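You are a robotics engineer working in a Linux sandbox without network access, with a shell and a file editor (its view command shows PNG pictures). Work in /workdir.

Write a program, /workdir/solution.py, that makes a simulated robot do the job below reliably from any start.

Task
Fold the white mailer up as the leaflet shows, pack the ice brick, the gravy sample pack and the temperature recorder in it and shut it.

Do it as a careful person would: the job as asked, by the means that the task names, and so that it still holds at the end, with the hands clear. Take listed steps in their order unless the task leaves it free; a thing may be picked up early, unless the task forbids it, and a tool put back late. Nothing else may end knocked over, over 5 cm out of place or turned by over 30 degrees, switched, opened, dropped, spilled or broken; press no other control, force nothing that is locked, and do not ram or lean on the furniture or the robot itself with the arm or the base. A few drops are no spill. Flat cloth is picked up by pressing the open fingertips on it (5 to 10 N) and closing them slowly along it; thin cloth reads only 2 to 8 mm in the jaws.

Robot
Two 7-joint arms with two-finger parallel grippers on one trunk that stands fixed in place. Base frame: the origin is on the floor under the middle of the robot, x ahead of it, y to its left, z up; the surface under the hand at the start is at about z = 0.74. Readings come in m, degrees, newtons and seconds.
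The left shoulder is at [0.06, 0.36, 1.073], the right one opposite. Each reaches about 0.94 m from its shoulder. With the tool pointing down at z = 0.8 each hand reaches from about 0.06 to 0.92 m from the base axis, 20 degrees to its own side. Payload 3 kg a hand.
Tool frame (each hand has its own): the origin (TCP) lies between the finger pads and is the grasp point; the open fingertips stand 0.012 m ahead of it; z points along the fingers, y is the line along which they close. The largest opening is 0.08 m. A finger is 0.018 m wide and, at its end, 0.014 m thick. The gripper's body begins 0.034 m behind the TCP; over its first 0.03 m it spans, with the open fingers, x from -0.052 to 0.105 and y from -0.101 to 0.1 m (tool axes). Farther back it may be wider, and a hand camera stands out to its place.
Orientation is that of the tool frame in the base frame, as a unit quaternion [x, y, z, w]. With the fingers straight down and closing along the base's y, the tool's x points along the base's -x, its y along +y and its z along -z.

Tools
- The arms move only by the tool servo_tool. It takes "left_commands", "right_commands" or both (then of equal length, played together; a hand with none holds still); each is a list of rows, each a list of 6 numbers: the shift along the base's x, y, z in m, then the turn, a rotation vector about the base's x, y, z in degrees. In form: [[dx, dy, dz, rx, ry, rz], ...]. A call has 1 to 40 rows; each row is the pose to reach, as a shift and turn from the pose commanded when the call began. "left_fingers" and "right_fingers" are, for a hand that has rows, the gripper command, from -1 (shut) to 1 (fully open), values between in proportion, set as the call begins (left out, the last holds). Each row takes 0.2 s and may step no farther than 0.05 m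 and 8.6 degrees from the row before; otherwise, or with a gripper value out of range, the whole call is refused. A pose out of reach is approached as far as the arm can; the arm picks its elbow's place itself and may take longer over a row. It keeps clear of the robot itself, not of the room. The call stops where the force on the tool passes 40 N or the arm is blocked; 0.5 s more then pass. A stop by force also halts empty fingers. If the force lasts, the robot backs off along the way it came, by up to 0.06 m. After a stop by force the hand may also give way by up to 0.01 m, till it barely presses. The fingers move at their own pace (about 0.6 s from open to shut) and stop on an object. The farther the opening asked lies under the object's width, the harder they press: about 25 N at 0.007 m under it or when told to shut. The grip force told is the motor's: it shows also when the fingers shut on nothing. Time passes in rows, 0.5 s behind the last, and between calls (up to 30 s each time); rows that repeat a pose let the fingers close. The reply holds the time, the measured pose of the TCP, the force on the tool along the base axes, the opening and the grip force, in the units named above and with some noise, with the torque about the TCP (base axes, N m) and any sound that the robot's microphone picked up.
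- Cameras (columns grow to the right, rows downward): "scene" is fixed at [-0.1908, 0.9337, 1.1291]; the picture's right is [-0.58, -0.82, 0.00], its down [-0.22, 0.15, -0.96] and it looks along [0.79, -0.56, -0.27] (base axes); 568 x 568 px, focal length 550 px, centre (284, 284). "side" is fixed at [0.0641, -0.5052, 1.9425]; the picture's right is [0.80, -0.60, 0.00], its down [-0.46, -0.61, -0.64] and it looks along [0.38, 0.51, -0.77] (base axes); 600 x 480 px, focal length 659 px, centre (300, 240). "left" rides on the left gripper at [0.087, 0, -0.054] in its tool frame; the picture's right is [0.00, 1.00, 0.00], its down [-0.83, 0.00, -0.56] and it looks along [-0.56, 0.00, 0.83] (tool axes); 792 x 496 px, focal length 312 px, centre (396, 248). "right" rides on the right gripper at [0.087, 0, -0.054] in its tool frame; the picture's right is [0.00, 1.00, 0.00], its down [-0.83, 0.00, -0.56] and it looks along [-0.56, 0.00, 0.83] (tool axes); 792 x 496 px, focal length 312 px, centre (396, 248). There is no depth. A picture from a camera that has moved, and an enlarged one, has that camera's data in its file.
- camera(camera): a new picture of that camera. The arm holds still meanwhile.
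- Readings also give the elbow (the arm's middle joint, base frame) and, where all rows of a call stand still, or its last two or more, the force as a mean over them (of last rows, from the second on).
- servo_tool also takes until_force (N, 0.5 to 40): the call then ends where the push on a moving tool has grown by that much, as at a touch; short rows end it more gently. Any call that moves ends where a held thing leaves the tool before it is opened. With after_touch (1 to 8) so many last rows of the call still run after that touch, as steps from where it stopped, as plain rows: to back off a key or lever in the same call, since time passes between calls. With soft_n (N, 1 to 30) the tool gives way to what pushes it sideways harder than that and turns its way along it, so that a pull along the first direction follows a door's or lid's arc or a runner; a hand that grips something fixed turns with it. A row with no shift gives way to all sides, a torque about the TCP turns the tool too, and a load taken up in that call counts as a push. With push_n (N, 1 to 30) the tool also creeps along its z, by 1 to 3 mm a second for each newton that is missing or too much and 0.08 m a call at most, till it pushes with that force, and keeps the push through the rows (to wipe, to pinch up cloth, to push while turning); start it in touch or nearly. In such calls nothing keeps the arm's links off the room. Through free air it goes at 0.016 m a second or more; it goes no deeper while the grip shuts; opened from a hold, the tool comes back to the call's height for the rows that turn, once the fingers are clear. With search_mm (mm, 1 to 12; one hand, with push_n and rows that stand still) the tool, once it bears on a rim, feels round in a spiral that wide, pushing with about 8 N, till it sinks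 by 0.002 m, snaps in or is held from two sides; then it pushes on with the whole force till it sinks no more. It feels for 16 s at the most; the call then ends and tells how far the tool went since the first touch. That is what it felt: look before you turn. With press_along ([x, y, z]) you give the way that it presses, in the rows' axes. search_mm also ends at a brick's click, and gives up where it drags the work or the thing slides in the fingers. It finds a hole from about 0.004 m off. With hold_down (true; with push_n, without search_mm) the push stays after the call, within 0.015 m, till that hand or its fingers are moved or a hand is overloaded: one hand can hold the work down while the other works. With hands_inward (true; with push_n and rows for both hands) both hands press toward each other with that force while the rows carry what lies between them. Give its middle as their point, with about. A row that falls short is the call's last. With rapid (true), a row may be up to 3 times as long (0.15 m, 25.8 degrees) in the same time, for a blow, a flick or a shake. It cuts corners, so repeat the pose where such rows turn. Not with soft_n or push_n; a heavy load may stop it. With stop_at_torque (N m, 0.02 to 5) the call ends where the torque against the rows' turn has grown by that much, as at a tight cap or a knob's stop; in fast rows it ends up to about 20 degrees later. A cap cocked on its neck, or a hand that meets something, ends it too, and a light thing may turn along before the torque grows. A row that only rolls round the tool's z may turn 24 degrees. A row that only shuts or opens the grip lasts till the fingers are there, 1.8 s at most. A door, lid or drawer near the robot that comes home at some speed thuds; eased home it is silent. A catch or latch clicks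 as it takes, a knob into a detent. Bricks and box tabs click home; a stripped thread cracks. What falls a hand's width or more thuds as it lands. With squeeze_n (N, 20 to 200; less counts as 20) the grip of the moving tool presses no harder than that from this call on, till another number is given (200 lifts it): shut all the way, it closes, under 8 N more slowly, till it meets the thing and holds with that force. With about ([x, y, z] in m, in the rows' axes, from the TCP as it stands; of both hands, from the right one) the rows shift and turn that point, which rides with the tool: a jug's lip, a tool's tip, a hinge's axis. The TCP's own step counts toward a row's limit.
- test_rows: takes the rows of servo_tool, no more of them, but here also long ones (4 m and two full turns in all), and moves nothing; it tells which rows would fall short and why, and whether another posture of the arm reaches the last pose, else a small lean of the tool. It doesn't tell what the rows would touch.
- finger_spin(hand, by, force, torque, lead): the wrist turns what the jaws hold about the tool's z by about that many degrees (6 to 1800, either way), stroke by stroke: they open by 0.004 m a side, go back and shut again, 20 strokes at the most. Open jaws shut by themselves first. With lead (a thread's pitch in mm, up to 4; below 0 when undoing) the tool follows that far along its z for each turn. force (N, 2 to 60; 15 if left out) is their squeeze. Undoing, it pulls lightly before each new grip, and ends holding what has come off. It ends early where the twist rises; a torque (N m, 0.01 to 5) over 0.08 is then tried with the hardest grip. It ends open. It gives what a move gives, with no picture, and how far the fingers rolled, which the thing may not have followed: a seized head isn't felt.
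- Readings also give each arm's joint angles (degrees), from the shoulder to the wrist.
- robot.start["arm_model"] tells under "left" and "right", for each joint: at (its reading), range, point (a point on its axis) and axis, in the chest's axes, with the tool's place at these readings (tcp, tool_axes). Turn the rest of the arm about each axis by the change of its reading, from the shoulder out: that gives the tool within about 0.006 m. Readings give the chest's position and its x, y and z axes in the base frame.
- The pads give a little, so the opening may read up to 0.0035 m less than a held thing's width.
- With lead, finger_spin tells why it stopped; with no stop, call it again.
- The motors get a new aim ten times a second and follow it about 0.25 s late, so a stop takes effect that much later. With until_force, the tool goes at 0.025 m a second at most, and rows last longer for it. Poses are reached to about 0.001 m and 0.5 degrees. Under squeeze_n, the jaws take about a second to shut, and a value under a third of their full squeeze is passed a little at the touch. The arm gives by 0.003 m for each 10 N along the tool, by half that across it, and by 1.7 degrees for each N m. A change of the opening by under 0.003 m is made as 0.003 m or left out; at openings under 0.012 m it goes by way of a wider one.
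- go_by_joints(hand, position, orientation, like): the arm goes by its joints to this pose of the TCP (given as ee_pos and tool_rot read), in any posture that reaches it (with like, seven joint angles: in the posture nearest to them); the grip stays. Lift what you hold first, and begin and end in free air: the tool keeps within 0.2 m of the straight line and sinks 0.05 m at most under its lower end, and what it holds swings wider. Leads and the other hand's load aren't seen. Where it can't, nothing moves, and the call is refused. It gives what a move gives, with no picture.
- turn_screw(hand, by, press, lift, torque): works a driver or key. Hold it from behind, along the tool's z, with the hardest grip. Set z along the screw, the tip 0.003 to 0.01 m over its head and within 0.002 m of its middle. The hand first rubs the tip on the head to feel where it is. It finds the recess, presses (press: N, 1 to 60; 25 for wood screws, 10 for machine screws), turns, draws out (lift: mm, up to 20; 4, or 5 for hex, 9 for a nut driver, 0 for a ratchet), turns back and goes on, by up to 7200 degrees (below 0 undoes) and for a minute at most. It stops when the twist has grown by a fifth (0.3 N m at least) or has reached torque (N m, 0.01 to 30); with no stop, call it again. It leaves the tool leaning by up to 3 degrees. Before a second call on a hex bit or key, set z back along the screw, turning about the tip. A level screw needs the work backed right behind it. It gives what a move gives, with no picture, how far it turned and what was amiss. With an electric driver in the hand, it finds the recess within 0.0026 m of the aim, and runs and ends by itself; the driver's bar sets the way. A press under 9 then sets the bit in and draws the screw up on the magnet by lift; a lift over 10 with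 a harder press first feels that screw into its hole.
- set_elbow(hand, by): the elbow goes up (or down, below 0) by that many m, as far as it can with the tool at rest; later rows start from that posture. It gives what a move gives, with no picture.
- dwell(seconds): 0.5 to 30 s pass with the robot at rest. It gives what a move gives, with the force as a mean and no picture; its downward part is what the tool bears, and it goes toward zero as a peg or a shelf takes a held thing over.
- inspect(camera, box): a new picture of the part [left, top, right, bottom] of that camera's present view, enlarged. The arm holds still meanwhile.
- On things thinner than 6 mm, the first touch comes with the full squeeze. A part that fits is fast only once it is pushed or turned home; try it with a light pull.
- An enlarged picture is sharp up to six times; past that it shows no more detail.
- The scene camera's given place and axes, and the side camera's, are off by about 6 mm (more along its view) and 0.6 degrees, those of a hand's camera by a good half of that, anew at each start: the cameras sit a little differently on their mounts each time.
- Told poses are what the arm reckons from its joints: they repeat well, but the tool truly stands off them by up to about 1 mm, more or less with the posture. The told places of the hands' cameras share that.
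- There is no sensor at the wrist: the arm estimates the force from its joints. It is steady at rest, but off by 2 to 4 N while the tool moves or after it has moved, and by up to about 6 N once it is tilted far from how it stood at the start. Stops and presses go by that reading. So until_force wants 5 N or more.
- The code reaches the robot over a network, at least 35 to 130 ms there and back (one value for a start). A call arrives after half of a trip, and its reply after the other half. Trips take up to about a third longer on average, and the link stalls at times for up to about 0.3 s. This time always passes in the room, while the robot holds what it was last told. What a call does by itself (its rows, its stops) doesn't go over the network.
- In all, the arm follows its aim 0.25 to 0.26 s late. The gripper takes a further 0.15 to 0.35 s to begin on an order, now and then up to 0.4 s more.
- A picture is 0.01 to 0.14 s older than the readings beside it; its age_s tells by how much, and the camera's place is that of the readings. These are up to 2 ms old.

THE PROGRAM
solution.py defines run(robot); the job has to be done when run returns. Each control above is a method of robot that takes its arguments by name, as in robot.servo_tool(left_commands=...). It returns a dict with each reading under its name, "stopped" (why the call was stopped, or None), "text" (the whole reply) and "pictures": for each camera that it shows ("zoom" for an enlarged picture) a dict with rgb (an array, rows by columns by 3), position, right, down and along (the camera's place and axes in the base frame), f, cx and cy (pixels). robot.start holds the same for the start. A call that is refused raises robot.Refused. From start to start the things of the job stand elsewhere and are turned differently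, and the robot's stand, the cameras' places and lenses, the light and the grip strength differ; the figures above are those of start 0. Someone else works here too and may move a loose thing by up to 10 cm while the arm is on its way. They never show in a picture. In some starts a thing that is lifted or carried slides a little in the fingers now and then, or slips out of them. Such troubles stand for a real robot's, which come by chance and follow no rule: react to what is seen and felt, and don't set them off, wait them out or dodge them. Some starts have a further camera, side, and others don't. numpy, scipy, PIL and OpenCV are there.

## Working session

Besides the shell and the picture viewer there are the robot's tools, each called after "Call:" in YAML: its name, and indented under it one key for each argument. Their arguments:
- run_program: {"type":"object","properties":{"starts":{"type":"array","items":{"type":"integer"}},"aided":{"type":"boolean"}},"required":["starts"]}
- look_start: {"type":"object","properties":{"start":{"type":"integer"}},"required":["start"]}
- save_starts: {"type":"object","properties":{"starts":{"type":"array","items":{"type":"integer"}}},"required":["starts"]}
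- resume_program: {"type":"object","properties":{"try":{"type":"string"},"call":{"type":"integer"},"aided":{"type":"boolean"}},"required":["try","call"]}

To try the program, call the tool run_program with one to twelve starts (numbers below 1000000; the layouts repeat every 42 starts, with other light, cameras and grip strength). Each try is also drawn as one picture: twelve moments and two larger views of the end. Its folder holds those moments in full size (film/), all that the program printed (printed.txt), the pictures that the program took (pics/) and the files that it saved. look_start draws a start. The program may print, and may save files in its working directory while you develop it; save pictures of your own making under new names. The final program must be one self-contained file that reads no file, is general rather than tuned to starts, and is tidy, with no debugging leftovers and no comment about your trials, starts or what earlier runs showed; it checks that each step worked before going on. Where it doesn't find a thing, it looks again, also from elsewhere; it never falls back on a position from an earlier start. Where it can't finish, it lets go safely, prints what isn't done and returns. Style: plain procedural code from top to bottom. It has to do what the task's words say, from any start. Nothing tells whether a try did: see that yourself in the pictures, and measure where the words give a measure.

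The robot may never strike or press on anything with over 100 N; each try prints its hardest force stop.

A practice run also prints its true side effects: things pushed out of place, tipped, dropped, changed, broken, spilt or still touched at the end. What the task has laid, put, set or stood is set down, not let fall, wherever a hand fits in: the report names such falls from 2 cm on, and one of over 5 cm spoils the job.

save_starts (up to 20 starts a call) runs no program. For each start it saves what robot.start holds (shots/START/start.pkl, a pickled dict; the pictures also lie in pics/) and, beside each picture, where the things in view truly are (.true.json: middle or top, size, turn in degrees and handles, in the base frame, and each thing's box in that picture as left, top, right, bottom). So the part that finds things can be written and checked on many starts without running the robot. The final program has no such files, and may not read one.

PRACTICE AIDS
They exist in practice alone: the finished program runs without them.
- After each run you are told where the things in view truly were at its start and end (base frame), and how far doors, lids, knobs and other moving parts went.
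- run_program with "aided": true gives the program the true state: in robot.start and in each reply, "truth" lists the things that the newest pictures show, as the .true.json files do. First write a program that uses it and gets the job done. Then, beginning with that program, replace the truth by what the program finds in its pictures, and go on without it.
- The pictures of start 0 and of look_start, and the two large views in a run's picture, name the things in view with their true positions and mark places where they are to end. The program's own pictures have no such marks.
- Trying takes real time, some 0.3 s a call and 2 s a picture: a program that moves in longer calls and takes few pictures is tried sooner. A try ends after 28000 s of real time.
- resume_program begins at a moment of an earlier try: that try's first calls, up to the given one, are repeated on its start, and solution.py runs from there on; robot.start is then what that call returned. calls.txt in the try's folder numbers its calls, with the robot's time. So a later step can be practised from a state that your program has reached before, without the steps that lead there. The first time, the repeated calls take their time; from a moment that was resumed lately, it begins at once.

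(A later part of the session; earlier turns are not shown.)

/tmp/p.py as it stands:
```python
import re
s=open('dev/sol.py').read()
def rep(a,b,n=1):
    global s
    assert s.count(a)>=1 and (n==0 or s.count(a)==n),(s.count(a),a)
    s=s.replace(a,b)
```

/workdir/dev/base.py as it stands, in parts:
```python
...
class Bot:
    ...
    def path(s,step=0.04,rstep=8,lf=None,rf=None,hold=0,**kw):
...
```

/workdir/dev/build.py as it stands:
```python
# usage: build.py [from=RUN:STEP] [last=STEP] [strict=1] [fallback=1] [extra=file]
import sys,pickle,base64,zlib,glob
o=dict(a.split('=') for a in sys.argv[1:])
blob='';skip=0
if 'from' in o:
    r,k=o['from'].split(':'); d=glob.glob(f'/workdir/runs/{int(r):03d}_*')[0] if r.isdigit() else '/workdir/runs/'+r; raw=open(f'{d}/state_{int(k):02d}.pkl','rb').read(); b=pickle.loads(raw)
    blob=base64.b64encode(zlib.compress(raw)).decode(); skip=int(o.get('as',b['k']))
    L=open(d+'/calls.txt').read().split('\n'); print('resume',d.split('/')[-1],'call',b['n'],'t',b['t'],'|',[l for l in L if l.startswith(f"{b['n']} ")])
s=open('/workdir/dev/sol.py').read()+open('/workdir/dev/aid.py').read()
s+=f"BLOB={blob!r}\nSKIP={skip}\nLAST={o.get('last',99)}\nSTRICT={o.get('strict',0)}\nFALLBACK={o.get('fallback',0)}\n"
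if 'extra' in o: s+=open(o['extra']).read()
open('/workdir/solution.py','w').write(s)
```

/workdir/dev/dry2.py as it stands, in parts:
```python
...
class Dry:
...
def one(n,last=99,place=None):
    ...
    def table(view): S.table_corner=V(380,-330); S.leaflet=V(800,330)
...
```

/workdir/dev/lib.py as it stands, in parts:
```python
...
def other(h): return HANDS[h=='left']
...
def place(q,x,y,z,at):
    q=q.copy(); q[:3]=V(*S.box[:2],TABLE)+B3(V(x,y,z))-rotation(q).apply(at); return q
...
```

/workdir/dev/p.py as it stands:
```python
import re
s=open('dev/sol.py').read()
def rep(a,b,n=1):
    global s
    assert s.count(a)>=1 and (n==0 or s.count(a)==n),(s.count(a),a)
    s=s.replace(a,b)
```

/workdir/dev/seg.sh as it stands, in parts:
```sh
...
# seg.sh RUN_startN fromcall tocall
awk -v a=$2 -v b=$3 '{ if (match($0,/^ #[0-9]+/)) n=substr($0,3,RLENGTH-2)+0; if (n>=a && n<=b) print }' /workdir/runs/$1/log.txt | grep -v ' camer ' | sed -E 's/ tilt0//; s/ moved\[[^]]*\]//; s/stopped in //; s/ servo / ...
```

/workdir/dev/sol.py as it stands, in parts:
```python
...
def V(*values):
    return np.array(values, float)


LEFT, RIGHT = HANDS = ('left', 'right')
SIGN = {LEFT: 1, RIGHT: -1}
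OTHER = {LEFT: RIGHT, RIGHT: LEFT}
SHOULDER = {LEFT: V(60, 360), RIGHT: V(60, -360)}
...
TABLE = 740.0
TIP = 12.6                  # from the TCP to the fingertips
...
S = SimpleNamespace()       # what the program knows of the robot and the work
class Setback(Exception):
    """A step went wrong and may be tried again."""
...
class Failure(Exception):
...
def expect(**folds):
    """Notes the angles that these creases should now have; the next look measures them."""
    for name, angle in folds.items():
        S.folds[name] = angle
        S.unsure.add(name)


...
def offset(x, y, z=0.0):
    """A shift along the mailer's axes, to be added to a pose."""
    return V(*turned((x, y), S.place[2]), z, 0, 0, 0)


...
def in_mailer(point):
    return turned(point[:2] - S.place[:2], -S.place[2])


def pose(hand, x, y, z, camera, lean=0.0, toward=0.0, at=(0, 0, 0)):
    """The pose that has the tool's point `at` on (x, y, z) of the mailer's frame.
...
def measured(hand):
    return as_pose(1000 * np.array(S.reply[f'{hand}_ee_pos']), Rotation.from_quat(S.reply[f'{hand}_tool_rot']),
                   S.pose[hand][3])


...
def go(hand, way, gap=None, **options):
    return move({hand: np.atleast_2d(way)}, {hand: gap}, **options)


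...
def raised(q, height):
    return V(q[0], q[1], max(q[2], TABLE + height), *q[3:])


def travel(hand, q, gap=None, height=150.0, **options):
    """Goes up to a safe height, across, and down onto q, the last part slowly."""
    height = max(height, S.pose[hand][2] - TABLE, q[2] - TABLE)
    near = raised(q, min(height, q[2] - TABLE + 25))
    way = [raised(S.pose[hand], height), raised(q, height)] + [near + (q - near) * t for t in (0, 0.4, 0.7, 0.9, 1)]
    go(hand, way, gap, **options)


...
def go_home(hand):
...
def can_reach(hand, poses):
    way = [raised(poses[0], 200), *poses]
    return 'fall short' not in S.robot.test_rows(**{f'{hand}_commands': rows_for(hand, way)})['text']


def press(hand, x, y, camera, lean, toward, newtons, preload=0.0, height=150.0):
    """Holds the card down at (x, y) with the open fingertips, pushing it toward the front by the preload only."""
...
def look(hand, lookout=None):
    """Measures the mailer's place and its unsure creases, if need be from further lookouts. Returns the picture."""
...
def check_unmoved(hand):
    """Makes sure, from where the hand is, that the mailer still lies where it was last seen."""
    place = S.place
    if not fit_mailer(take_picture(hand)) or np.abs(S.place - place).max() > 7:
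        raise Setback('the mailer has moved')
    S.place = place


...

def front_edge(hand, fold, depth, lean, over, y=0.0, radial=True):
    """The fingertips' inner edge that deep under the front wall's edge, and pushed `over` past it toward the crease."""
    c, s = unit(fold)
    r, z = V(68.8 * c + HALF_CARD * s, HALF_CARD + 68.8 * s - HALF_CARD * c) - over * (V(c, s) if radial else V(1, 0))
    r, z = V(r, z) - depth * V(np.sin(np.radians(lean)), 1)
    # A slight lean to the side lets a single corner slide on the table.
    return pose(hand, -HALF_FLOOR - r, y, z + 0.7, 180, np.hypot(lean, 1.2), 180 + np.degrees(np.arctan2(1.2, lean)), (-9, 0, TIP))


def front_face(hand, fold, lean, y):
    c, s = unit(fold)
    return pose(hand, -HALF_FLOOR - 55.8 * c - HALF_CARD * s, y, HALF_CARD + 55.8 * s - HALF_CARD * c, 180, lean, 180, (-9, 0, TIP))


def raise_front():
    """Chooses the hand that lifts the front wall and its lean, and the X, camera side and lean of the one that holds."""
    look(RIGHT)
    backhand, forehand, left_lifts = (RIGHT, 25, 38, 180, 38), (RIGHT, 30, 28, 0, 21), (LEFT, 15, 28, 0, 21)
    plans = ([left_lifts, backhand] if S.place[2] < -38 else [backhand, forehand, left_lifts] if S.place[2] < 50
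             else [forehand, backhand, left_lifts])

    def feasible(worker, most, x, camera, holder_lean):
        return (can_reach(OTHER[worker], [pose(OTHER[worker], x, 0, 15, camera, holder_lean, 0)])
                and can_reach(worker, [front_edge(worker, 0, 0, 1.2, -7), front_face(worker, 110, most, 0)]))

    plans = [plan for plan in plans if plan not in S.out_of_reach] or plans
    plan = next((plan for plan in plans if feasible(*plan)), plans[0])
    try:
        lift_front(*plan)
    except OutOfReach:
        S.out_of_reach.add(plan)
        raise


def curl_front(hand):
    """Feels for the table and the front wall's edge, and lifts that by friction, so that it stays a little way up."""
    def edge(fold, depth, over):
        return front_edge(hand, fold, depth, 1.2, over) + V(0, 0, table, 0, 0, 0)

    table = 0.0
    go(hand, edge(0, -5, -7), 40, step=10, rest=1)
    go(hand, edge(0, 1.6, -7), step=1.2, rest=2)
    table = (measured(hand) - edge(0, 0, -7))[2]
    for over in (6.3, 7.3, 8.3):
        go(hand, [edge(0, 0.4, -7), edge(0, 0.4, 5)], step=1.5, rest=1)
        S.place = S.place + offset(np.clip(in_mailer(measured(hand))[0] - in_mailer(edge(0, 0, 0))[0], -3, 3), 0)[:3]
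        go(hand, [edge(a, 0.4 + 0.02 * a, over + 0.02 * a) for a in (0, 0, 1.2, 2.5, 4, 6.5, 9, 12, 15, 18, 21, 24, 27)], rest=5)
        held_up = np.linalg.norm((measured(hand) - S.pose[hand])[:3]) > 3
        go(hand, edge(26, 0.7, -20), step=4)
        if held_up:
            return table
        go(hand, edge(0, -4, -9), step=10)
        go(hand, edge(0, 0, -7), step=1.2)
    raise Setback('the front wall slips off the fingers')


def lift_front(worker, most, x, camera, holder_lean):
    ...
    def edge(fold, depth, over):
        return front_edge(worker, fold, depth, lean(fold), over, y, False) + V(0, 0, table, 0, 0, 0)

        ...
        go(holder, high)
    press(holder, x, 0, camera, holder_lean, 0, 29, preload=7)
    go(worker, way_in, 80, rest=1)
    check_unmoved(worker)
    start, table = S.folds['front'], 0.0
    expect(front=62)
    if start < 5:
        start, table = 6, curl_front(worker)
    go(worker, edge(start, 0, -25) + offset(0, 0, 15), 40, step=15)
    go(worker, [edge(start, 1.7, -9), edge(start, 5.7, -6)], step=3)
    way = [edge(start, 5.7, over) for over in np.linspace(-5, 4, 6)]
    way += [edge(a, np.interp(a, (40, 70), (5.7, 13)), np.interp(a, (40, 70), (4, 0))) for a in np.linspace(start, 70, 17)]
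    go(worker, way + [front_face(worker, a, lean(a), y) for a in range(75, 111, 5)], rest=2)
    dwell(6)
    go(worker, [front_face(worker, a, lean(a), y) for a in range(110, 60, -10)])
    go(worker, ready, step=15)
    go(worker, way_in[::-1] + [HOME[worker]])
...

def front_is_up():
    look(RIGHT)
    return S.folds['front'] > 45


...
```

```bash
cd /workdir; for f in runs/08[458]_start*/log.txt; do grep -H 'STOP' $f | grep -v 'held thing\|touch' | sed -E 's/runs\/([0-9]+)_start([0-9]+).log.txt: /\1 \2 /; s/ j\[[^]]*\]//; s/the force on the tool passed its limit at//; s/\(the readings.*//; s/servo//; s/stopped in//' | cut -c1-170; done; echo; for f in runs/08[458]_start*/log.txt; do grep -h 'press:40[0-9]<lift_front\|press:39[0-9]<lift_front\|press:4[0-9][0-9]<lift_front' $f | awk 'NR%4==0' | sed -E 's/.* F\[([^]]*)\].*/\1/' | awk '{printf "%.1f ", sqrt($1*$1+$2*$2)}'; echo -n '| '; done
```

```text
084 1 #21 44s  set_down:857<move_aside:885 r7 m[45.5 -478.2 20.8] F[-0.1 -1.5 -0.8] g51.5/39 STOP  row 7 (right hand): the force on the tool changed by as much as was ask
084 10 #30 64s  set_down:857<move_aside:885 r9 m[-247.9 -345.4 26.1] F[-1.2 0. 1.8] g34.8/32 STOP  row 9 (right hand): the force on the tool changed by as much as was ask
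084 12 #20 46s  set_down:857<move_aside:885 r7 m[-561.1 -30.1 21. ] F[-0.6 -2.5 0.1] g51.7/25 STOP  row 7 (right hand): the force on the tool changed by as much as was as
084 12 #30 65s  set_down:857<move_aside:885 r8 m[-516.2 -163.2 22.6] F[-0.6 0.2 0.8] g35.2/25 STOP  row 8 (right hand): the force on the tool changed by as much as was as
084 4 #367 897s  <genexpr>:917<pack:917 r14 m[3.7 27.7 74.8] F[-0.1 0.7 -1.7] g51.8/22 STOP  row 9 (right hand): the force on the tool changed by as much as was asked; th
084 4 #368 899s  <genexpr>:917<pack:917 r8 m[3.8 29. 52. ] F[-0.1 0.8 -0.5] g51.8/22 STOP  row 7 (right hand): the force on the tool changed by as much as was asked; the 
084 5 #43 87s  set_down:857<move_aside:885 r7 m[185.3 -461.4 21.6] F[0.6 1.1 0.6] g51.2/30 STOP  row 7 (right hand): the force on the tool changed by as much as was asked
084 7 #316 772s  roll_side:1357 l5 m[-4.6 94.9 40.3] F[0.2 -1. 2.6] g9.0/24 STOP  row 2 (right hand):  40 N 
085 4 #37 73s  set_down:859<move_aside:887 r7 m[-28. -553.6 20.1] F[-0.1 0.5 1.3] g35.2/22 STOP  row 7 (right hand): the force on the tool changed by as much as was asked
085 44 #361 873s  pick:842<pack:909 r6 m[-22.2 -181.2 36.9] F[-0.8 -2.4 0. ] g80.0/0 STOP  row 5 (right hand): the force on the tool changed by as much as was asked; the 
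085 44 #375 901s  pick:842<pack:909 r6 m[-22.8 -180.3 36.4] F[0.1 -2.5 0.4] g80.0/0 STOP  row 5 (right hand): the force on the tool changed by as much as was asked; the c
085 51 #354 863s  pack:920 r14 m[1.4 0. 44. ] F[-0.5 0.2 0.3] g35.1/23 STOP  row 14 (right hand): the force on the tool changed by as much as was asked; the commanded pos
085 56 #20 44s  set_down:859<move_aside:887 r7 m[-407.2 340.6 20.7] F[-0.1 0.2 1.2] g51.5/28 STOP  row 7 (right hand): the force on the tool changed by as much as was ask
085 56 #30 63s  set_down:859<move_aside:887 r7 m[-453.8 198.2 20.7] F[0. 0.5 0.1] g51.5/28 STOP  row 7 (right hand): the force on the tool changed by as much as was asked
085 58 #376 895s  pick:842<pack:909 r6 m[-53.5 -330.5 28.8] F[-1.2 0.9 2.1] g80.0/0 STOP  row 6 (right hand): the force on the tool changed by as much as was asked; the c
088 20 #86 177s  unpress:412<lift_front:1179 r9 m[24.7 -0. 17.7] F[0.4 0.7 1.5] g79.9/0 STOP  row 4 (right hand):  40 N 
088 21 #20 48s  set_down:863<move_aside:891 r7 m[-525.9 -44. 21. ] F[-1.1 -2.2 0.1] g51.5/36 STOP  row 7 (right hand): the force on the tool changed by as much as was ask
088 23 #20 49s  set_down:863<move_aside:891 r7 m[35.2 -559.7 20.7] F[0.3 1.8 0.5] g51.2/41 STOP  row 7 (right hand): the force on the tool changed by as much as was asked
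088 23 #357 919s  pack:927 r14 m[-5. -28.4 40.8] F[-0.3 -0.6 1.2] g51.2/41 STOP  row 14 (right hand): the force on the tool changed by as much as was asked; the commanded
088 23 #373 956s  pack:927 r14 m[-5.2 0.3 56.4] F[0.7 0.1 0.8] g35.0/41 STOP  row 13 (right hand): the force on the tool changed by as much as was asked; the commanded po
088 24 #72 143s  press:403<lift_front:1163 l7 m[38.4 0.6 17.9] F[-0.7 0.4 6.7] g80.0/0 STOP  row 5 (left hand):  40 N 
088 25 #20 45s  set_down:863<move_aside:891 r7 m[-112.5 -409.6 20.7] F[0.4 0.2 -1. ] g51.5/25 STOP  row 7 (right hand): the force on the tool changed by as much as was as
088 27 #21 48s  set_down:863<move_aside:891 r7 m[122. -484.8 20.8] F[-0.9 -0.9 -1.5] g51.3/44 STOP  row 7 (right hand): the force on the tool changed by as much as was as
088 27 #57 111s  set_down:863<move_aside:891 r7 m[408.4 -394.1 23.5] F[-0.8 0. 0.1] g35.0/43 STOP  row 7 (right hand): the force on the tool changed by as much as was ask
088 29 #376 930s  pick:846<pack:916 r6 m[10.3 -364.7 29. ] F[0.1 -2.2 0.4] g79.8/0 STOP  row 6 (right hand): the force on the tool changed by as much as was asked; the co
088 30 #31 60s  set_down:863<move_aside:891 r7 m[103. -480.8 19.6] F[0.5 0.8 0.6] g35.2/22 STOP  row 7 (right hand): the force on the tool changed by as much as was asked
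088 31 #41 89s  curl_front:1137<lift_front:1169 r18 m[-133.6 -0.6 16.5] F[-0.9 0.5 0.7] g40.0/0 STOP  row 8 (left hand):  40 N 
088 31 #147 311s  lift_front:1164<raise_front:1119 r24 m[-165.5 -255.6 192.5] F[0. 1.2 -0.3] g79.9/0 STOP  row 15 (left hand):  40 N 

9.9 | 7.7 | 7.7 | 6.5 | 6.4 | 7.0 | 3.1 | 7.0 | 6.6 | 6.8 | 4.8 | 6.6 | 7.9 | 3.0 | 7.7 | 4.9 | 5.0 | 6.2 | 6.9 | | 6.1 | 4.3 | 5.8 | 8.5 | 6.6 | 5.6 | 0.8 7.2 4.2 2.5 | 7.2 | 4.0 | 5.2 | 5.8 | 6.6 | 8.2 | 3.0 6.4 5.8 9.5 7.6 | 
```

```bash
cd /workdir
python3 - <<'E'
exec(open('/workdir/dev/p.py').read())
rep("    table = (measured(hand) - edge(0, 0, -7))[2]\n","    table = max((measured(hand) - edge(0, 0, -7))[2], -0.5)\n")
open('/workdir/dev/sol.py','w').write(s)
E
python3 dev/build.py from=088_start31:2 last=2
```

```text
resume 088_start31 call 23 t 51.5 | ['23 51.5 s servo_tool']
```

Call:
resume_program:
  try: "088_start31"
  call: 23

```text
start 31: the program ran to its end; ended at 145 s after 38 calls; force stops 0; side effects: none; picture: runs/089_start31/film.png
truly, at the start (base frame, m): white mailer middle [0.508, 0.097, 0.741], turned -98.0 degrees; ice brick middle [0.511, -0.283, 0.748], turned 71.0 degrees; white mailer inside top [0.512, 0.097, 0.743], turned -98.0 degrees; gravy sample pack middle [0.623, -0.141, 0.748], turned 111.0 degrees; temperature recorder middle [0.695, -0.317, 0.748], turned 165.0 degrees; white mailer left outer wall middle [0.527, 0.229, 0.741], turned to -0.0 degrees (shut 90.0, open 0.0); white mailer back wall middle [0.601, 0.084, 0.741], turned to -0.0 degrees (shut 90.0, open 0.0); white mailer front wall middle [0.416, 0.111, 0.741], turned to 0.0 degrees (shut 90.0, open 0.0); white mailer left back ear middle [0.617, 0.204, 0.741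], turned to 0.0 degrees (shut 90.0, open 0.0); white mailer left front ear middle [0.434, 0.231, 0.741], turned to -0.0 degrees (shut 90.0, open 0.0); white mailer left wall top middle [0.532, 0.267, 0.741], turned to 0.0 degrees (shut 90.0, open 0.0); white mailer left inner wall middle [0.538, 0.303, 0.741], turned to 0.0 degrees (shut 90.0, open 0.0); white mailer right outer wall middle [0.489, -0.034, 0.741], turned to -0.0 degrees (shut 90.0, open 0.0); white mailer lid middle [0.692, 0.071, 0.741], turned to -0.0 degrees (shut 90.0, open 0.0); white mailer left lid wing middle [0.708, 0.183, 0.741], turned to 0.0 degrees (shut 90.0, open 0.0); white mailer right back ear middle [0.582, -0.036, 0.741], turned to 0.0 degrees (shut 90.0, open 0.0)
truly, at the end (base frame, m): white mailer middle [0.508, 0.098, 0.741], turned -98.0 degrees; ice brick middle [0.511, -0.283, 0.748], turned 71.0 degrees; white mailer inside top [0.512, 0.097, 0.743], turned -98.0 degrees; gravy sample pack middle [0.794, -0.25, 0.748], turned -1.0 degrees; temperature recorder middle [0.695, -0.317, 0.748], turned 165.0 degrees; white mailer right front ear middle [0.417, -0.012, 0.771], turned to -0.0 degrees (shut 90.0, open 0.0); white mailer right wall top middle [0.484, -0.071, 0.742], turned to -0.0 degrees (shut 90.0, open 0.0); white mailer right inner wall middle [0.479, -0.108, 0.742], turned to -0.0 degrees (shut 90.0, open 0.0); white mailer right outer wall middle [0.489, -0.034, 0.742], turned to 0.0 degrees (shut 90.0, open 0.0); white mailer right back ear middle [0.582, -0.035, 0.742], turned to 0.0 degrees (shut 90.0, open 0.0); white mailer left inner wall middle [0.537, 0.304, 0.742], turned to -0.0 degrees (shut 90.0, open 0.0); white mailer left front ear middle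 [0.451, 0.229, 0.771], turned to 0.0 degrees (shut 90.0, open 0.0); white mailer front wall middle [0.434, 0.108, 0.772], turned to 61.8 degrees (shut 90.0, open 0.0); white mailer left wall top middle [0.532, 0.267, 0.742], turned to -0.0 degrees (shut 90.0, open 0.0); white mailer right lid wing middle [0.676, -0.04, 0.742], turned to -0.0 degrees (shut 90.0, open 0.0); white mailer back wall middle [0.601, 0.085, 0.742], turned to 0.0 degrees (shut 90.0, open 0.0)
truly, parts that move: white mailer left outer wall turns from 90 (shut) to 0 (open) degrees: -0 at the start, -0 to 0.2 on the way, 0.2 at the end; white mailer back wall turns from 90 (shut) to 0 (open) degrees: -0 at the start, -0 to -0 on the way, 0 at the end; white mailer front wall turns from 90 (shut) to 0 (open) degrees: 0 at the start, 0 to 107.7 on the way, 61.8 at the end; white mailer left back ear turns from 90 (shut) to 0 (open) degrees: 0 at the start, 0 to 0 on the way, 0 at the end; white mailer left front ear turns from 90 (shut) to 0 (open) degrees: -0 at the start, -0 to -0 on the way, 0 at the end; white mailer left wall top turns from 90 (shut) to 0 (open) degrees: 0 at the start, 0 to 0 on the way, -0 at the end; white mailer left inner wall turns from 90 (shut) to 0 (open) degrees: 0 at the start, 0 to 0 on the way, -0 at the end; white mailer right outer wall turns from 90 (shut) to 0 (open) degrees: -0 at the start, -0 to -0 on the way, 0 at the end
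```

```bash
cd /workdir; grep 'curl_front' runs/089_start31/log.txt | sed 's/ j\[.*//' | cut -c1-150;  grep 'curl_front' runs/088_start31/log.txt | head -4| sed 's/ j\[.*//' | cut -c1-150
```

```text
 #38 82s servo curl_front:1131<lift_front:1169 r5 m[-144.2 -0.7 18.5] F[-0.6 1. -0.6] g40.0/0
 #39 84s servo curl_front:1132<lift_front:1169 r8 m[-144.4 -0.5 11.6] F[-0.6 -0.1 0.7] g40.0/0
 #40 87s servo curl_front:1135<lift_front:1169 r10 m[-140.7 -0.1 12.1] F[-21.2 -2.4 5. ] g40.7/2
 #41 91s servo curl_front:1137<lift_front:1169 r18 m[-124.1 -0.3 40. ] F[-0.6 0.5 1.1] g40.0/0
 #42 93s servo curl_front:1139<lift_front:1169 r7 m[-148. -0.5 51.4] F[-1.1 1. 0.5] g40.0/0
 #43 95s servo curl_front:1142<lift_front:1169 r4 m[-146.4 -0.8 16.8] F[-1.6 0. 0.3] g40.0/0
 #44 96s servo curl_front:1143<lift_front:1169 r4 m[-144.7 -0.5 12.7] F[-2.1 0.4 0.8] g40.0/0
 #45 99s servo curl_front:1135<lift_front:1169 r10 m[-134.5 -0.4 12.6] F[-7.4 0.9 2.2] g40.0/0
 #46 103s servo curl_front:1137<lift_front:1169 r18 m[-130.3 0.4 39.8] F[-18.3 0.6 5. ] g40.3/1
 #47 105s servo curl_front:1139<lift_front:1169 r7 m[-148.5 -0.7 51.2] F[-0.2 -0.5 1.5] g40.0/0
 #38 82s servo curl_front:1131<lift_front:1169 r5 m[-143.8 -0.7 18.2] F[-0.5 0.8 -0.8] g40.0/0
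 #39 84s servo curl_front:1132<lift_front:1169 r8 m[-144.6 -0.2 11.9] F[-1.9 0.9 -0.2] g40.0/0
 #40 87s servo curl_front:1135<lift_front:1169 r10 m[-141. 0. 11.5] F[-21.3 -2.1 4.6] g40.3/1
 #41 89s servo curl_front:1137<lift_front:1169 r18 m[-133.6 -0.6 16.5] F[-0.9 0.5 0.7] g40.0/0
```

```bash
cd /workdir; python3 - <<'E'
exec(open('/workdir/dev/p.py').read())
a=s.index('def raise_front():'); b=s.index('def front_is_up():')
new='''def raise_front():
    """Chooses the hand that lifts the front wall and its lean, the X, camera side and lean of the one that holds,
    and the Y at which both work."""
    look(RIGHT)
    backhand, forehand = (RIGHT, 25, 38, 180, 38, 0), (RIGHT, 30, 28, 0, 21, 0)
    left_lifts = [(LEFT, 15, 28, 0, 21, 0), (LEFT, 15, 28, 0, 21, -44), (LEFT, 30, 38, 0, 4, -44)]
    plans = ([*left_lifts, backhand] if S.place[2] < -38 else [backhand, forehand, *left_lifts] if S.place[2] < 50
             else [forehand, backhand, *left_lifts])

    def feasible(worker, most, x, camera, holder_lean, y):
        return (can_reach(OTHER[worker], [pose(OTHER[worker], x, y, 15, camera, holder_lean, 0)])
                and can_reach(worker, [front_edge(worker, 0, 0, 1.2, -7, y), front_face(worker, 110, most, y)]))

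    plans = [plan for plan in plans if plan not in S.out_of_reach] or plans
    plan = next((plan for plan in plans if feasible(*plan)), plans[0])
    try:
        lift_front(*plan)
    except OutOfReach:
        S.out_of_reach.add(plan)
        raise


def curl_front(hand, y):
    """Feels for the table and the front wall's edge, and lifts that by friction, so that it stays a little way up."""
    def edge(fold, depth, over):
        return front_edge(hand, fold, depth, 1.2, over, y) + V(0, 0, table, 0, 0, 0)

    table = 0.0
    go(hand, edge(0, -5, -7), 40, step=10, rest=1)
    go(hand, edge(0, 1.6, -7), step=1.2, rest=2)
    felt = (measured(hand) - edge(0, 0, -7))[2]
    for over, guess in ((6.3, 0), (7.3, 0.7), (8.3, -1.5)):
        table = felt if felt > -1.2 else guess      # beyond the table the fingers feel nothing, and may catch on its edge
        go(hand, [edge(0, 0, -7), edge(0, 0.4, -7), edge(0, 0.4, 5)], step=1.5, rest=1)
        S.place = S.place + offset(np.clip(in_mailer(measured(hand))[0] - in_mailer(edge(0, 0, 0))[0], -3, 3), 0)[:3]
        go(hand, [edge(a, 0.4 + 0.02 * a, over + 0.02 * a) for a in (0, 0, 1.2, 2.5, 4, 6.5, 9, 12, 15, 18, 21, 24, 27)], rest=5)
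        held_up = np.linalg.norm((measured(hand) - S.pose[hand])[:3]) > 3
        go(hand, edge(26, 0.7, -20), step=4)
        if held_up:
            return table
        go(hand, edge(0, -4, -9), step=10)
    raise Setback('the front wall slips off the fingers')


def lift_front(worker, most, x, camera, holder_lean, line):
    """One hand holds the floor down. The other starts the front wall, then gets under it and folds it over."""
    def edge(fold, depth, over):
        return front_edge(worker, fold, depth, lean(fold), over, y, False) + V(0, 0, table, 0, 0, 0)

    def lean(fold):
        return 1.2 + most * np.interp(fold, (start, 70, 110), (0, 0.7, 1))

    holder = OTHER[worker]
    ready, high = raised(front_edge(worker, 0, 0, 1.2, -30, line), 50), pose(holder, x + 60, line, 160, camera, holder_lean, 0)
    under_forearm = [ready + offset(0, -260, 150), ready + offset(0, -180), ready]
    way_in = under_forearm if camera == 180 else [raised(ready, 250), ready]
    y = 48 * SIGN[worker] if camera == 180 else line       # passes the holding hand's camera
    go_home(worker)
    with suppress(OutOfReach):
        go(holder, high)
    press(holder, x, line, camera, holder_lean, 0, 29, preload=7)
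    go(worker, way_in, 80, rest=1)
    check_unmoved(worker)
    start, table = S.folds['front'], 0.0
    expect(front=62)
    if start < 5:
        start, table = 6, curl_front(worker, line)
'''
old=s[a:b]
tail=old[old.index("    go(worker, edge(start, 0, -25) + offset(0, 0, 15), 40, step=15)"):]
s=s[:a]+new+tail+s[b:]
s=s.replace("def front_edge(hand, fold, depth, lean, over, y=0.0, radial=True):","def front_edge(hand, fold, depth, lean, over, y, radial=True):")
open('/workdir/dev/sol.py','w').write(s)
E
cat > /tmp/fm.py <<'E'
import sys; sys.path.insert(0,'/workdir/dev')
import dry2, sol, numpy as np, io, contextlib
from multiprocessing import Pool
def job(p):
    used=[]; lf=sol.lift_front
    def spy(*a): used.append(a); return lf(*a)
    sol.lift_front=spy
    sol.clear_table=lambda:True
    with contextlib.redirect_stdout(io.StringIO()):
        o=dry2.one(0,2,place=p)
    L=[l[:150] for l in o.split('\n')[1:] if l.strip() and 'leaflet' not in l]
    return f'{p} {[(u[0][0],)+u[1:] for u in used]}'+''.join('\n    '+l for l in L[:2])
if __name__=='__main__':
    P=eval(sys.argv[1])
    for o in Pool(2,maxtasksperchild=1).imap(job,P): print(o,flush=True)
E
time OMP_NUM_THREADS=1 python3 /tmp/fm.py "[(543,300,-30),(570,300,-30),(600,320,-30),(600,320,-15),(600,320,-45),(570,320,-15),(600,300,0),(630,300,-60)]"
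```

```text
(543, 300, -30) [('l', 15, 28, 0, 21, -44)]
      lift_front:1164<spy:6<raise_front:1121 right reach -2 row 11/12 [  34.   75.   29.   27.   -8.   86. -105.]
      press:393<lift_front:1165<spy:6<raise_front:1121 right reach -2 row 0/12 [  35.   74.   25.   27.   -4.   86. -106.]
(570, 300, -30) [('l', 30, 38, 0, 4, -44)]
      lift_front:1164<spy:6<raise_front:1121 right reach -7 row 11/12 [  41.   77.   14.   19.  -10.   85. -105.]
      press:393<lift_front:1165<spy:6<raise_front:1121 right reach -7 row 0/12 [  43.   77.    7.   19.   -3.   85. -105.]
(600, 320, -30) [('r', 25, 38, 180, 38, 0)]
      lift_front:1166<spy:6<raise_front:1121 right reach -48 row 26/27 [-111.  -81.  161.   29.   19.   68.   89.]
      curl_front:1133<lift_front:1171<spy:6<raise_front:1121 right reach -50 row 4/5 [-113.  -83.  161.   29.   19.   65.   88.]
(600, 320, -15) [('r', 25, 38, 180, 38, 0)]
      lift_front:1166<spy:6<raise_front:1121 right reach -8 row 24/25 [-113.  -85.  160.   22.   20.   72.   75.]
      curl_front:1133<lift_front:1171<spy:6<raise_front:1121 right reach -16 row 4/5 [-115.  -87.  161.   22.   19.   70.   73.]
(600, 320, -45) [('l', 15, 28, 0, 21, 0)]
      lift_front:1164<spy:6<raise_front:1121 right reach -51 row 11/12 [ 35.  75.  21.  28.  -0.  77. -93.]
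      press:393<lift_front:1165<spy:6<raise_front:1121 right reach -57 row 11/12 [ 40.  85.  21.  28.  -0.  65. -93.]
(570, 320, -15) [('r', 25, 38, 180, 38, 0)]
      curl_front:1133<lift_front:1171<spy:6<raise_front:1121 right reach -3 row 4/5 [-113.  -87.  161.   23.   19.   70.   75.]
      curl_front:1134<lift_front:1171<spy:6<raise_front:1121 right reach -5 row 7/8 [-113.  -88.  161.   22.   19.   70.   75.]
(600, 300, 0) [('r', 25, 38, 180, 38, 0)]
(630, 300, -60) [('l', 15, 28, 0, 21, 0)]
      lift_front:1164<spy:6<raise_front:1121 right reach -24 row 11/12 [ 34.  77.  23.  24.  -2.  76. -81.]
      press:393<lift_front:1165<spy:6<raise_front:1121 right reach -44 row 11/12 [ 39.  87.  20.  24.  -0.  64. -81.]
real	0m25.654s
user	0m44.588s
sys	0m1.064s
```

```bash
cd /workdir; cp dev/sol_088.py dev/sol.py; python3 - <<'E'
exec(open('/workdir/dev/p.py').read())
a=s.index('def raise_front():'); b=s.index('def lift_front(')
new='''def push_nearer():
    """Pushes the flat blank toward the right arm by the edge of its left front ear."""
    def at(y, z=1.2):
        return pose(LEFT, -88, y + 14, z, 180, at=(0, 0, TIP))

    go_home(RIGHT)
    travel(LEFT, at(160, 5), 0, rest=1)
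    go(LEFT, at(160), step=1.2, rest=1)
    go(LEFT, at(90), step=4, rest=1)
    go(LEFT, [at(94, 10), at(94, 60)], step=10)
    S.place, S.out_of_reach = S.place + V(*offset(0, -45)[:2], 10), set()


def front_plans():
    """The ways to raise the front wall: the hand that lifts and its lean, and the X, camera side and lean of the other."""
    backhand, forehand, left_lifts = (RIGHT, 25, 38, 180, 38), (RIGHT, 30, 28, 0, 21), (LEFT, 15, 28, 0, 21)
    plans = ([left_lifts, backhand] if S.place[2] < -38 else [backhand, forehand, left_lifts] if S.place[2] < 50
             else [forehand, backhand, left_lifts])
    return [plan for plan in plans if plan not in S.out_of_reach] or plans


def feasible(worker, most, x, camera, holder_lean):
    return (can_reach(OTHER[worker], [pose(OTHER[worker], x, 0, 15, camera, holder_lean, 0)])
            and can_reach(worker, [front_edge(worker, 0, 0, 1.2, -7), front_face(worker, 110, most, 0)]))


def raise_front():
    for pushes in range(4):
        look(RIGHT)
        plan = next((plan for plan in front_plans() if feasible(*plan)), None)
        if plan or pushes == 3 or S.place[2] > 30 or np.linalg.norm(S.place[:2] - SHOULDER[RIGHT]) < 740:
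            break
        push_nearer()
    plan = plan or front_plans()[0]
    try:
        lift_front(*plan)
    except OutOfReach:
        S.out_of_reach.add(plan)
        raise


def curl_front(hand):
    """Feels for the table and the front wall's edge, and lifts that by friction, so that it stays a little way up."""
    def edge(fold, depth, over):
        return front_edge(hand, fold, depth, 1.2, over) + V(0, 0, table, 0, 0, 0)

    table = 0.0
    go(hand, edge(0, -5, -7), 40, step=10, rest=1)
    go(hand, edge(0, 1.6, -7), step=1.2, rest=2)
    felt = (measured(hand) - edge(0, 0, -7))[2]
    for over, guess in ((6.3, 0), (7.3, 0.7), (8.3, -1.5)):
        table = felt if felt > -1.2 else guess      # beyond the table the fingers feel nothing, and may catch on its edge
        go(hand, [edge(0, 0, -7), edge(0, 0.4, -7), edge(0, 0.4, 5)], step=1.5, rest=1)
        S.place = S.place + offset(np.clip(in_mailer(measured(hand))[0] - in_mailer(edge(0, 0, 0))[0], -3, 3), 0)[:3]
        go(hand, [edge(a, 0.4 + 0.02 * a, over + 0.02 * a) for a in (0, 0, 1.2, 2.5, 4, 6.5, 9, 12, 15, 18, 21, 24, 27)], rest=5)
        held_up = np.linalg.norm((measured(hand) - S.pose[hand])[:3]) > 3
        go(hand, edge(26, 0.7, -20), step=4)
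        if held_up:
            return max(table, -0.5)
        go(hand, edge(0, -4, -9), step=10)
    raise Setback('the front wall slips off the fingers')


'''
s=s[:a]+new+s[b:]
open('/workdir/dev/sol.py','w').write(s)
E
time OMP_NUM_THREADS=1 python3 /tmp/fm.py "[(543,300,-30),(570,300,-30),(600,320,-30),(600,320,-15),(600,320,-45),(570,320,-15),(560,300,-90),(630,300,-60)]"; grep -h 'test_' runs/088_start2[03]/log.txt runs/088_start28/log.txt runs/088_start30/log.txt| cut -c1-170
```

```text
(543, 300, -30) [('r', 25, 38, 180, 38)]
(570, 300, -30) [('r', 25, 38, 180, 38)]
(600, 320, -30) [('r', 25, 38, 180, 38)]
(600, 320, -15) [('r', 25, 38, 180, 38)]
(600, 320, -45) [('r', 25, 38, 180, 38)]
(570, 320, -15) [('r', 25, 38, 180, 38)]
(560, 300, -90) [('l', 15, 28, 0, 21)]
      survey:804 arm 3 j6/l7 row 4/6 [ -22.  -22.   13.  146.    6.   56. -103.] [ 38.  25.  25.  91. -11.  66.  41.]
      look:673<front_is_up:1208 arm 5 j6/l7 row 16/18 [ -26.  -22.   17.  146.    8.   56. -104.] [-72. -41. 115.  90.  38.  74.  13.]
(630, 300, -60) [('l', 15, 28, 0, 21)]
 #61 121s test_ can_reach:382<feasible:1113 ok
 #62 121s test_ can_reach:382<feasible:1114 SHORT right hand would fall short: row 1, 2, 3 (row 1: the arm would meet the other arm; short by 0.094 m and 34.0 degrees; an
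 #63 121s test_ can_reach:382<feasible:1113 ok
 #64 121s test_ can_reach:382<feasible:1114 SHORT right hand would fall short: row 1, 2, 3 (row 1: the arm would meet the other arm; short by 0.094 m and 34.0 degrees; an
 #65 121s test_ can_reach:382<feasible:1113 ok
 #66 121s test_ can_reach:382<feasible:1114 ok
 #46 95s test_ can_reach:382<feasible:1113 ok
 #47 95s test_ can_reach:382<feasible:1114 SHORT right hand would fall short: row 1, 2, 3 (row 1: the arm would meet the other arm; short by 0.113 m and 41.0 degrees; ano
 #48 95s test_ can_reach:382<feasible:1113 ok
 #49 95s test_ can_reach:382<feasible:1114 SHORT right hand would fall short: row 1, 2, 3 (row 1: the arm would meet the other arm; short by 0.113 m and 41.0 degrees; ano
 #50 95s test_ can_reach:382<feasible:1113 SHORT right hand would fall short: row 1, 2 (row 1: the arm is stretched; short by 0.057 m and 26.0 degrees; no clear posture r
 #49 101s test_ can_reach:382<feasible:1113 ok
 #50 101s test_ can_reach:382<feasible:1114 SHORT right hand would fall short: row 1, 2 (row 1: the arm would meet the other arm; short by 0.062 m and 22.0 degrees; anoth
 #51 101s test_ can_reach:382<feasible:1113 ok
 #52 101s test_ can_reach:382<feasible:1114 SHORT right hand would fall short: row 1, 2 (row 1: the arm would meet the other arm; short by 0.062 m and 22.0 degrees; anoth
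 #53 101s test_ can_reach:382<feasible:1113 ok
 #54 101s test_ can_reach:382<feasible:1114 ok
 #47 88s test_ can_reach:382<feasible:1113 ok
 #48 88s test_ can_reach:382<feasible:1114 ok
real	0m20.002s
user	0m35.465s
sys	0m0.765s
```

```bash
cd /workdir; python3 dev/build.py from=088_start24:2 last=2; for n in 22 26; do grep -h CAL runs/088_start$n/log.txt | sed 's/{.*}//'; done; ls runs/088_start22/film; python3 - <<'E'
import json,glob
for n in (22,26):
    print(sorted(glob.glob(f'/workdir/runs/088_start{n}/*')))
E
```

```text
resume 088_start24 call 56 t 117.6 | ['56 117.6 s servo_tool']
CAL True [443.3 189.4 -33. ] None  0.99 table [ 300. -560.] leaflet [700. 148.]
CAL True [361.7 145.1   1.2] None  1.0 table [ 320. -544.] leaflet [708. 260.]
00_0s.png
01_48s.png
02_85s.png
03_144s.png
04_212s.png
05_297s.png
06_424s.png
07_596s.png
08_780s.png
09_967s.png
10_1134s.png
11_1274s.png
['/workdir/runs/088_start22/calls.txt', '/workdir/runs/088_start22/film', '/workdir/runs/088_start22/film.png', '/workdir/runs/088_start22/log.txt', '/workdir/runs/088_start22/pics', '/workdir/runs/088_start22/printed.txt', '/workdir/runs/088_start22/solution.py', '/workdir/runs/088_start22/state_00.pkl', '/workdir/runs/088_start22/state_01.pkl', '/workdir/runs/088_start22/state_02.pkl', '/workdir/runs/088_start22/state_03.pkl', '/workdir/runs/088_start22/state_04.pkl', '/workdir/runs/088_start22/state_05.pkl', '/workdir/runs/088_start22/state_06.pkl', '/workdir/runs/088_start22/state_07.pkl', '/workdir/runs/088_start22/state_08.pkl', '/workdir/runs/088_start22/state_09.pkl', '/workdir/runs/088_start22/state_10.pkl', '/workdir/runs/088_start22/state_11.pkl', '/workdir/runs/088_start22/state_12.pkl', '/workdir/runs/088_start22/state_13.pkl', '/workdir/runs/088_start22/state_14.pkl', '/workdir/runs/088_start22/state_15.pkl',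 '/workdir/runs/088_start22/state_16.pkl', '/workdir/runs/088_start22/state_17.pkl', '/workdir/runs/088_start22/state_18.pkl', '/workdir/runs/088_start22/state_19.pkl', '/workdir/runs/088_start22/views']
['/workdir/runs/088_start26/calls.txt', '/workdir/runs/088_start26/film', '/workdir/runs/088_start26/film.png', '/workdir/runs/088_start26/log.txt', '/workdir/runs/088_start26/pics', '/workdir/runs/088_start26/printed.txt', '/workdir/runs/088_start26/solution.py', '/workdir/runs/088_start26/state_00.pkl', '/workdir/runs/088_start26/state_01.pkl', '/workdir/runs/088_start26/state_02.pkl', '/workdir/runs/088_start26/state_03.pkl', '/workdir/runs/088_start26/state_04.pkl', '/workdir/runs/088_start26/state_05.pkl', '/workdir/runs/088_start26/state_06.pkl', '/workdir/runs/088_start26/state_07.pkl', '/workdir/runs/088_start26/state_08.pkl', '/workdir/runs/088_start26/state_09.pkl', '/workdir/runs/088_start26/state_10.pkl', '/workdir/runs/088_start26/state_11.pkl', '/workdir/runs/088_start26/state_12.pkl', '/workdir/runs/088_start26/state_13.pkl', '/workdir/runs/088_start26/state_14.pkl', '/workdir/runs/088_start26/state_15.pkl', '/workdir/runs/088_start26/state_16.pkl', '/workdir/runs/088_start26/state_17.pkl', '/workdir/runs/088_start26/state_18.pkl', '/workdir/runs/088_start26/state_19.pkl', '/workdir/runs/088_start26/views']
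```

Call:
resume_program:
  try: "088_start24"
  call: 56

```text
start 24: the program ran to its end; ended at 261 s after 66 calls; force stops 0; side effects: none; picture: runs/090_start24/film.png
truly, at the start (base frame, m): white mailer middle [0.543, 0.3, 0.741], turned -120.0 degrees; ice brick middle [0.456, -0.079, 0.748], turned -102.0 degrees; white mailer inside top [0.546, 0.298, 0.743], turned -120.0 degrees; gravy sample pack middle [0.592, -0.045, 0.748], turned 60.0 degrees; temperature recorder middle [0.735, -0.112, 0.748], turned -5.0 degrees; white mailer front wall middle [0.463, 0.348, 0.741], turned to 0.0 degrees (shut 90.0, open 0.0); white mailer left front ear middle [0.525, 0.452, 0.741], turned to -0.0 degrees (shut 90.0, open 0.0); white mailer right front ear middle [0.402, 0.242, 0.741], turned to -0.0 degrees (shut 90.0, open 0.0); white mailer left outer wall middle [0.61, 0.415, 0.741], turned to -0.0 degrees (shut 90.0, open 0.0); white mailer right outer wall middle [0.476, 0.186, 0.741], turned to -0.0 degrees (shut 90.0, open 0.0); white mailer back wall middle [0.624, 0.253, 0.741], turned to -0.0 degrees (shut 90.0, open 0.0); white mailer left wall top middle [0.629, 0.448, 0.741], turned to 0.0 degrees (shut 90.0, open 0.0); white mailer right wall top middle [0.457, 0.153, 0.741], turned to 0.0 degrees (shut 90.0, open 0.0); white mailer left back ear middle [0.684, 0.359, 0.741], turned to 0.0 degrees (shut 90.0, open 0.0); white mailer left inner wall middle [0.648, 0.48, 0.741], turned to 0.0 degrees (shut 90.0, open 0.0); white mailer right back ear middle [0.561, 0.149, 0.741], turned to 0.0 degrees (shut 90.0, open 0.0)
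truly, at the end (base frame, m): white mailer middle [0.532, 0.203, 0.742], turned -103.0 degrees; ice brick middle [0.602, -0.249, 0.748], turned 180.0 degrees; white mailer inside top [0.536, 0.202, 0.743], turned -103.0 degrees; gravy sample pack middle [0.754, -0.25, 0.748], turned 0.0 degrees; temperature recorder middle [0.456, -0.25, 0.748], turned -1.0 degrees; white mailer left front ear middle [0.487, 0.338, 0.771], turned to 0.0 degrees (shut 90.0, open 0.0); white mailer right front ear middle [0.433, 0.101, 0.771], turned to 0.0 degrees (shut 90.0, open 0.0); white mailer right wall top middle [0.494, 0.036, 0.742], turned to -0.0 degrees (shut 90.0, open 0.0); white mailer right inner wall middle [0.486, 0.0, 0.742], turned to -0.0 degrees (shut 90.0, open 0.0); white mailer right outer wall middle [0.503, 0.073, 0.742], turned to 0.0 degrees (shut 90.0, open 0.0); white mailer right back ear middle [0.595, 0.064, 0.742], turned to 0.0 degrees (shut 90.0, open 0.0); white mailer left inner wall middle [0.579, 0.406, 0.742], turned to -0.0 degrees (shut 90.0, open 0.0); white mailer left wall top middle [0.57, 0.369, 0.742], turned to -0.0 degrees (shut 90.0, open 0.0); white mailer left outer wall middle [0.562, 0.332, 0.742], turned to 0.0 degrees (shut 90.0, open 0.0); white mailer front wall middle [0.46, 0.219, 0.772], turned to 62.8 degrees (shut 90.0, open 0.0); white mailer right lid wing middle [0.688, 0.051, 0.742], turned to 0.0 degrees (shut 90.0, open 0.0)
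truly, parts that move: white mailer front wall turns from 90 (shut) to 0 (open) degrees: 0 at the start, 0 to 109.1 on the way, 62.8 at the end; white mailer left front ear turns from 90 (shut) to 0 (open) degrees: -0 at the start, -0 to -0 on the way, 0 at the end; white mailer right front ear turns from 90 (shut) to 0 (open) degrees: -0 at the start, -0 to -0 on the way, 0 at the end; white mailer left outer wall turns from 90 (shut) to 0 (open) degrees: -0 at the start, -0 to -0 on the way, 0 at the end; white mailer right outer wall turns from 90 (shut) to 0 (open) degrees: -0 at the start, -0 to -0 on the way, 0 at the end; white mailer back wall turns from 90 (shut) to 0 (open) degrees: -0 at the start, -0 to -0 on the way, 0 at the end; white mailer left wall top turns from 90 (shut) to 0 (open) degrees: 0 at the start, 0 to 0 on the way, -0 at the end; white mailer right wall top turns from 90 (shut) to 0 (open) degrees: 0 at the start, 0 to 0 on the way, -0 at the end
```

View /workdir/runs/088_start22/film.png

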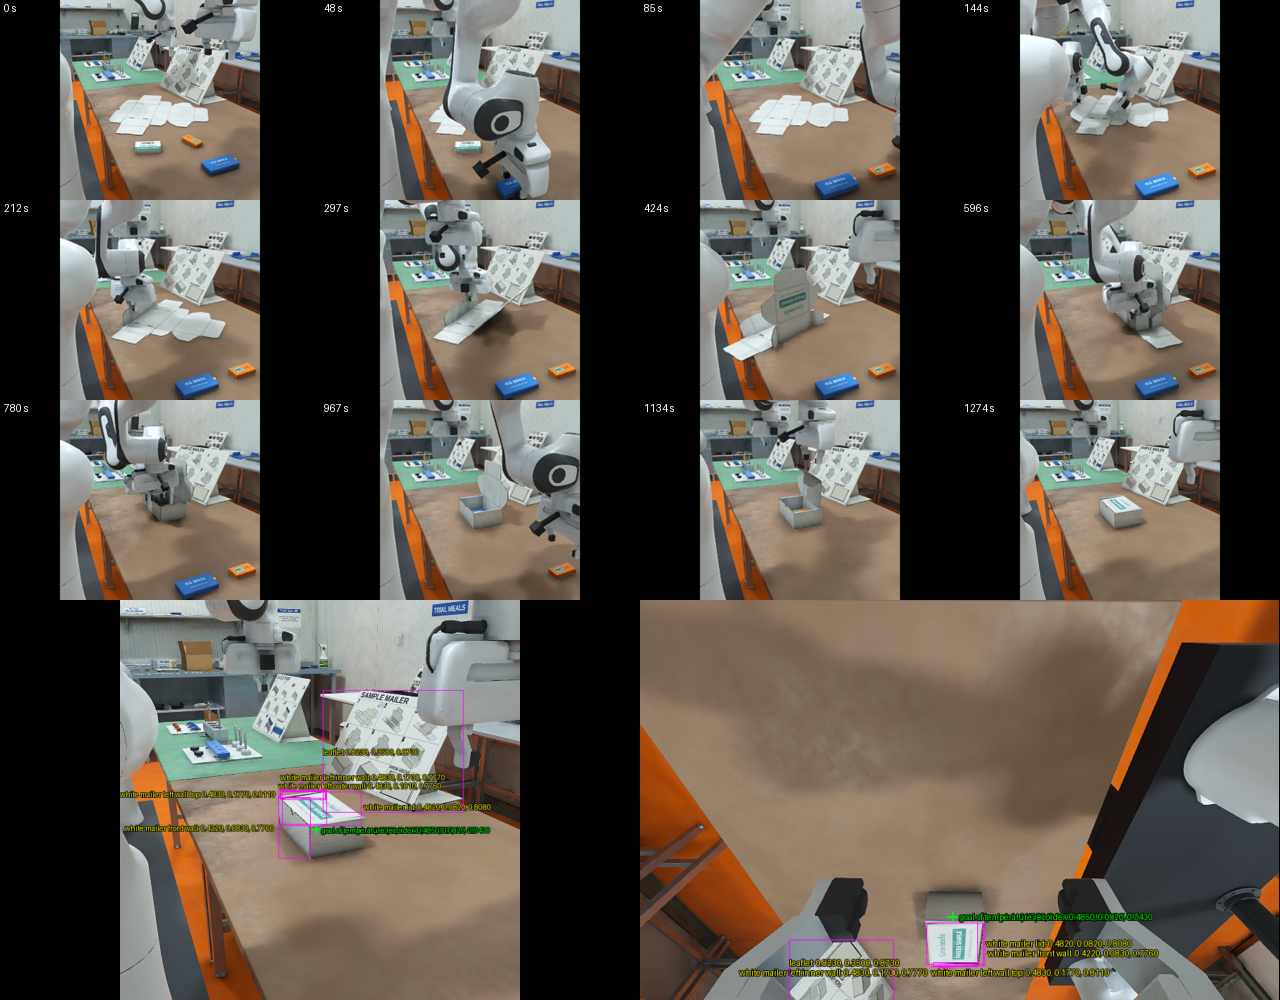

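```bash
cd /workdir; grep -h '^V\|push_nearer\|test_' runs/090_start24/log.txt | sed 's/ j\[.*//' | cut -c1-140 | head -34 | grep -v 'feasible.* ok'; python3 - <<'E'
import glob,numpy as np,cv2
for n in (22,26):
    F=sorted(glob.glob(f'runs/088_start{n}/film/*.png')); I=[cv2.imread(f) for f in F]
    print(n,I[0].shape)
    o=[cv2.resize(cv2.absdiff(i,I[0]),None,fx=.5,fy=.5) for i in I[1:]]
    for k,x in enumerate(o): cv2.putText(x,F[k+1].split('/')[-1],(3,14),0,.5,(0,255,255))
    o.append(cv2.resize(I[0],None,fx=.5,fy=.5))
    cv2.imwrite(f'/tmp/d{n}.png',np.vstack([np.hstack(o[i:i+4]) for i in (0,4,8)]))
E
```

```text
V r ok a0.99/310 0s at[542.3 300.5 -30.3] moved[-0.1 -0.1 0. ]
 #62 125s test_ can_reach:382<feasible:1128 SHORT right hand would fall short: row 1, 2, 3 (row 1: the arm would meet the other arm; short b
 #64 125s test_ can_reach:382<feasible:1128 SHORT right hand would fall short: row 1, 2, 3 (row 1: the arm would meet the other arm; short b
 #65 125s test_ can_reach:382<feasible:1127 SHORT right hand would fall short: row 1, 2 (row 1: the arm is stretched; short by 0.026 m and 1
 #66 130s servo go_home:373<push_nearer:1110 r17 m[301.5 -659. 300.1] F[0.2 0.4 1.7] g80.0/0
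 #68 137s servo push_nearer:1111<raise_front:1137 l21 m[-88. 174.1 17.6] F[-0.4 0.4 1.7] g0.0/29
 #69 138s servo push_nearer:1112<raise_front:1137 l5 m[-87.9 174.5 13.7] F[-0.9 1.3 1.2] g0.0/29
 #70 143s servo push_nearer:1113<raise_front:1137 l19 m[-88.3 104. 13.6] F[-1. 2.3 0.8] g0.0/29
 #71 145s servo push_nearer:1114<raise_front:1137 l6 m[-88.4 108.2 72.5] F[-0.4 0.8 -0.2] g0.0/29
V r ok a0.99/307 0s at[532.5 251.9 -21.8] moved[12.9 -9.8 -1.4]
 #78 154s test_ can_reach:382<feasible:1128 SHORT right hand would fall short: row 1, 2, 3 (row 1: the arm would meet the other arm; short b
 #80 154s test_ can_reach:382<feasible:1128 SHORT right hand would fall short: row 1, 2, 3 (row 1: the arm would meet the other arm; short b
 #81 154s test_ can_reach:382<feasible:1127 SHORT right hand would fall short: row 1, 2 (row 1: the arm is stretched; short by 0.004 m and 1
 #82 159s servo go_home:373<push_nearer:1110 r15 m[190.5 -647.6 299.6] F[-0.4 0.1 0.4] g80.0/0
 #84 165s servo push_nearer:1111<raise_front:1137 l22 m[-87.6 174.2 17.7] F[0.7 -0.4 2.2] g0.0/28
 #85 167s servo push_nearer:1112<raise_front:1137 l5 m[-87.7 174. 14.1] F[0.7 0.6 2.1] g0.0/29
 #86 171s servo push_nearer:1113<raise_front:1137 l19 m[-87.5 104.3 14. ] F[0.2 2.5 0.2] g0.0/29
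 #87 173s servo push_nearer:1114<raise_front:1137 l6 m[-88.5 108.1 72.9] F[0.7 -0.5 0.7] g0.0/29
V r ok a0.99/307 0s at[532.1 201.9 -12.9] moved[16.3 -8.2 -1.1]
V r ok a0.95/68 0s at[533. 205. -13.] moved[0.9 3.1 -0.1]
V r ok a0.99/305 1s at[531.5 202.4 -12.9] moved[-0.9 0.6 -0. ] front=62
22 (400, 640, 3)
26 (400, 640, 3)
```

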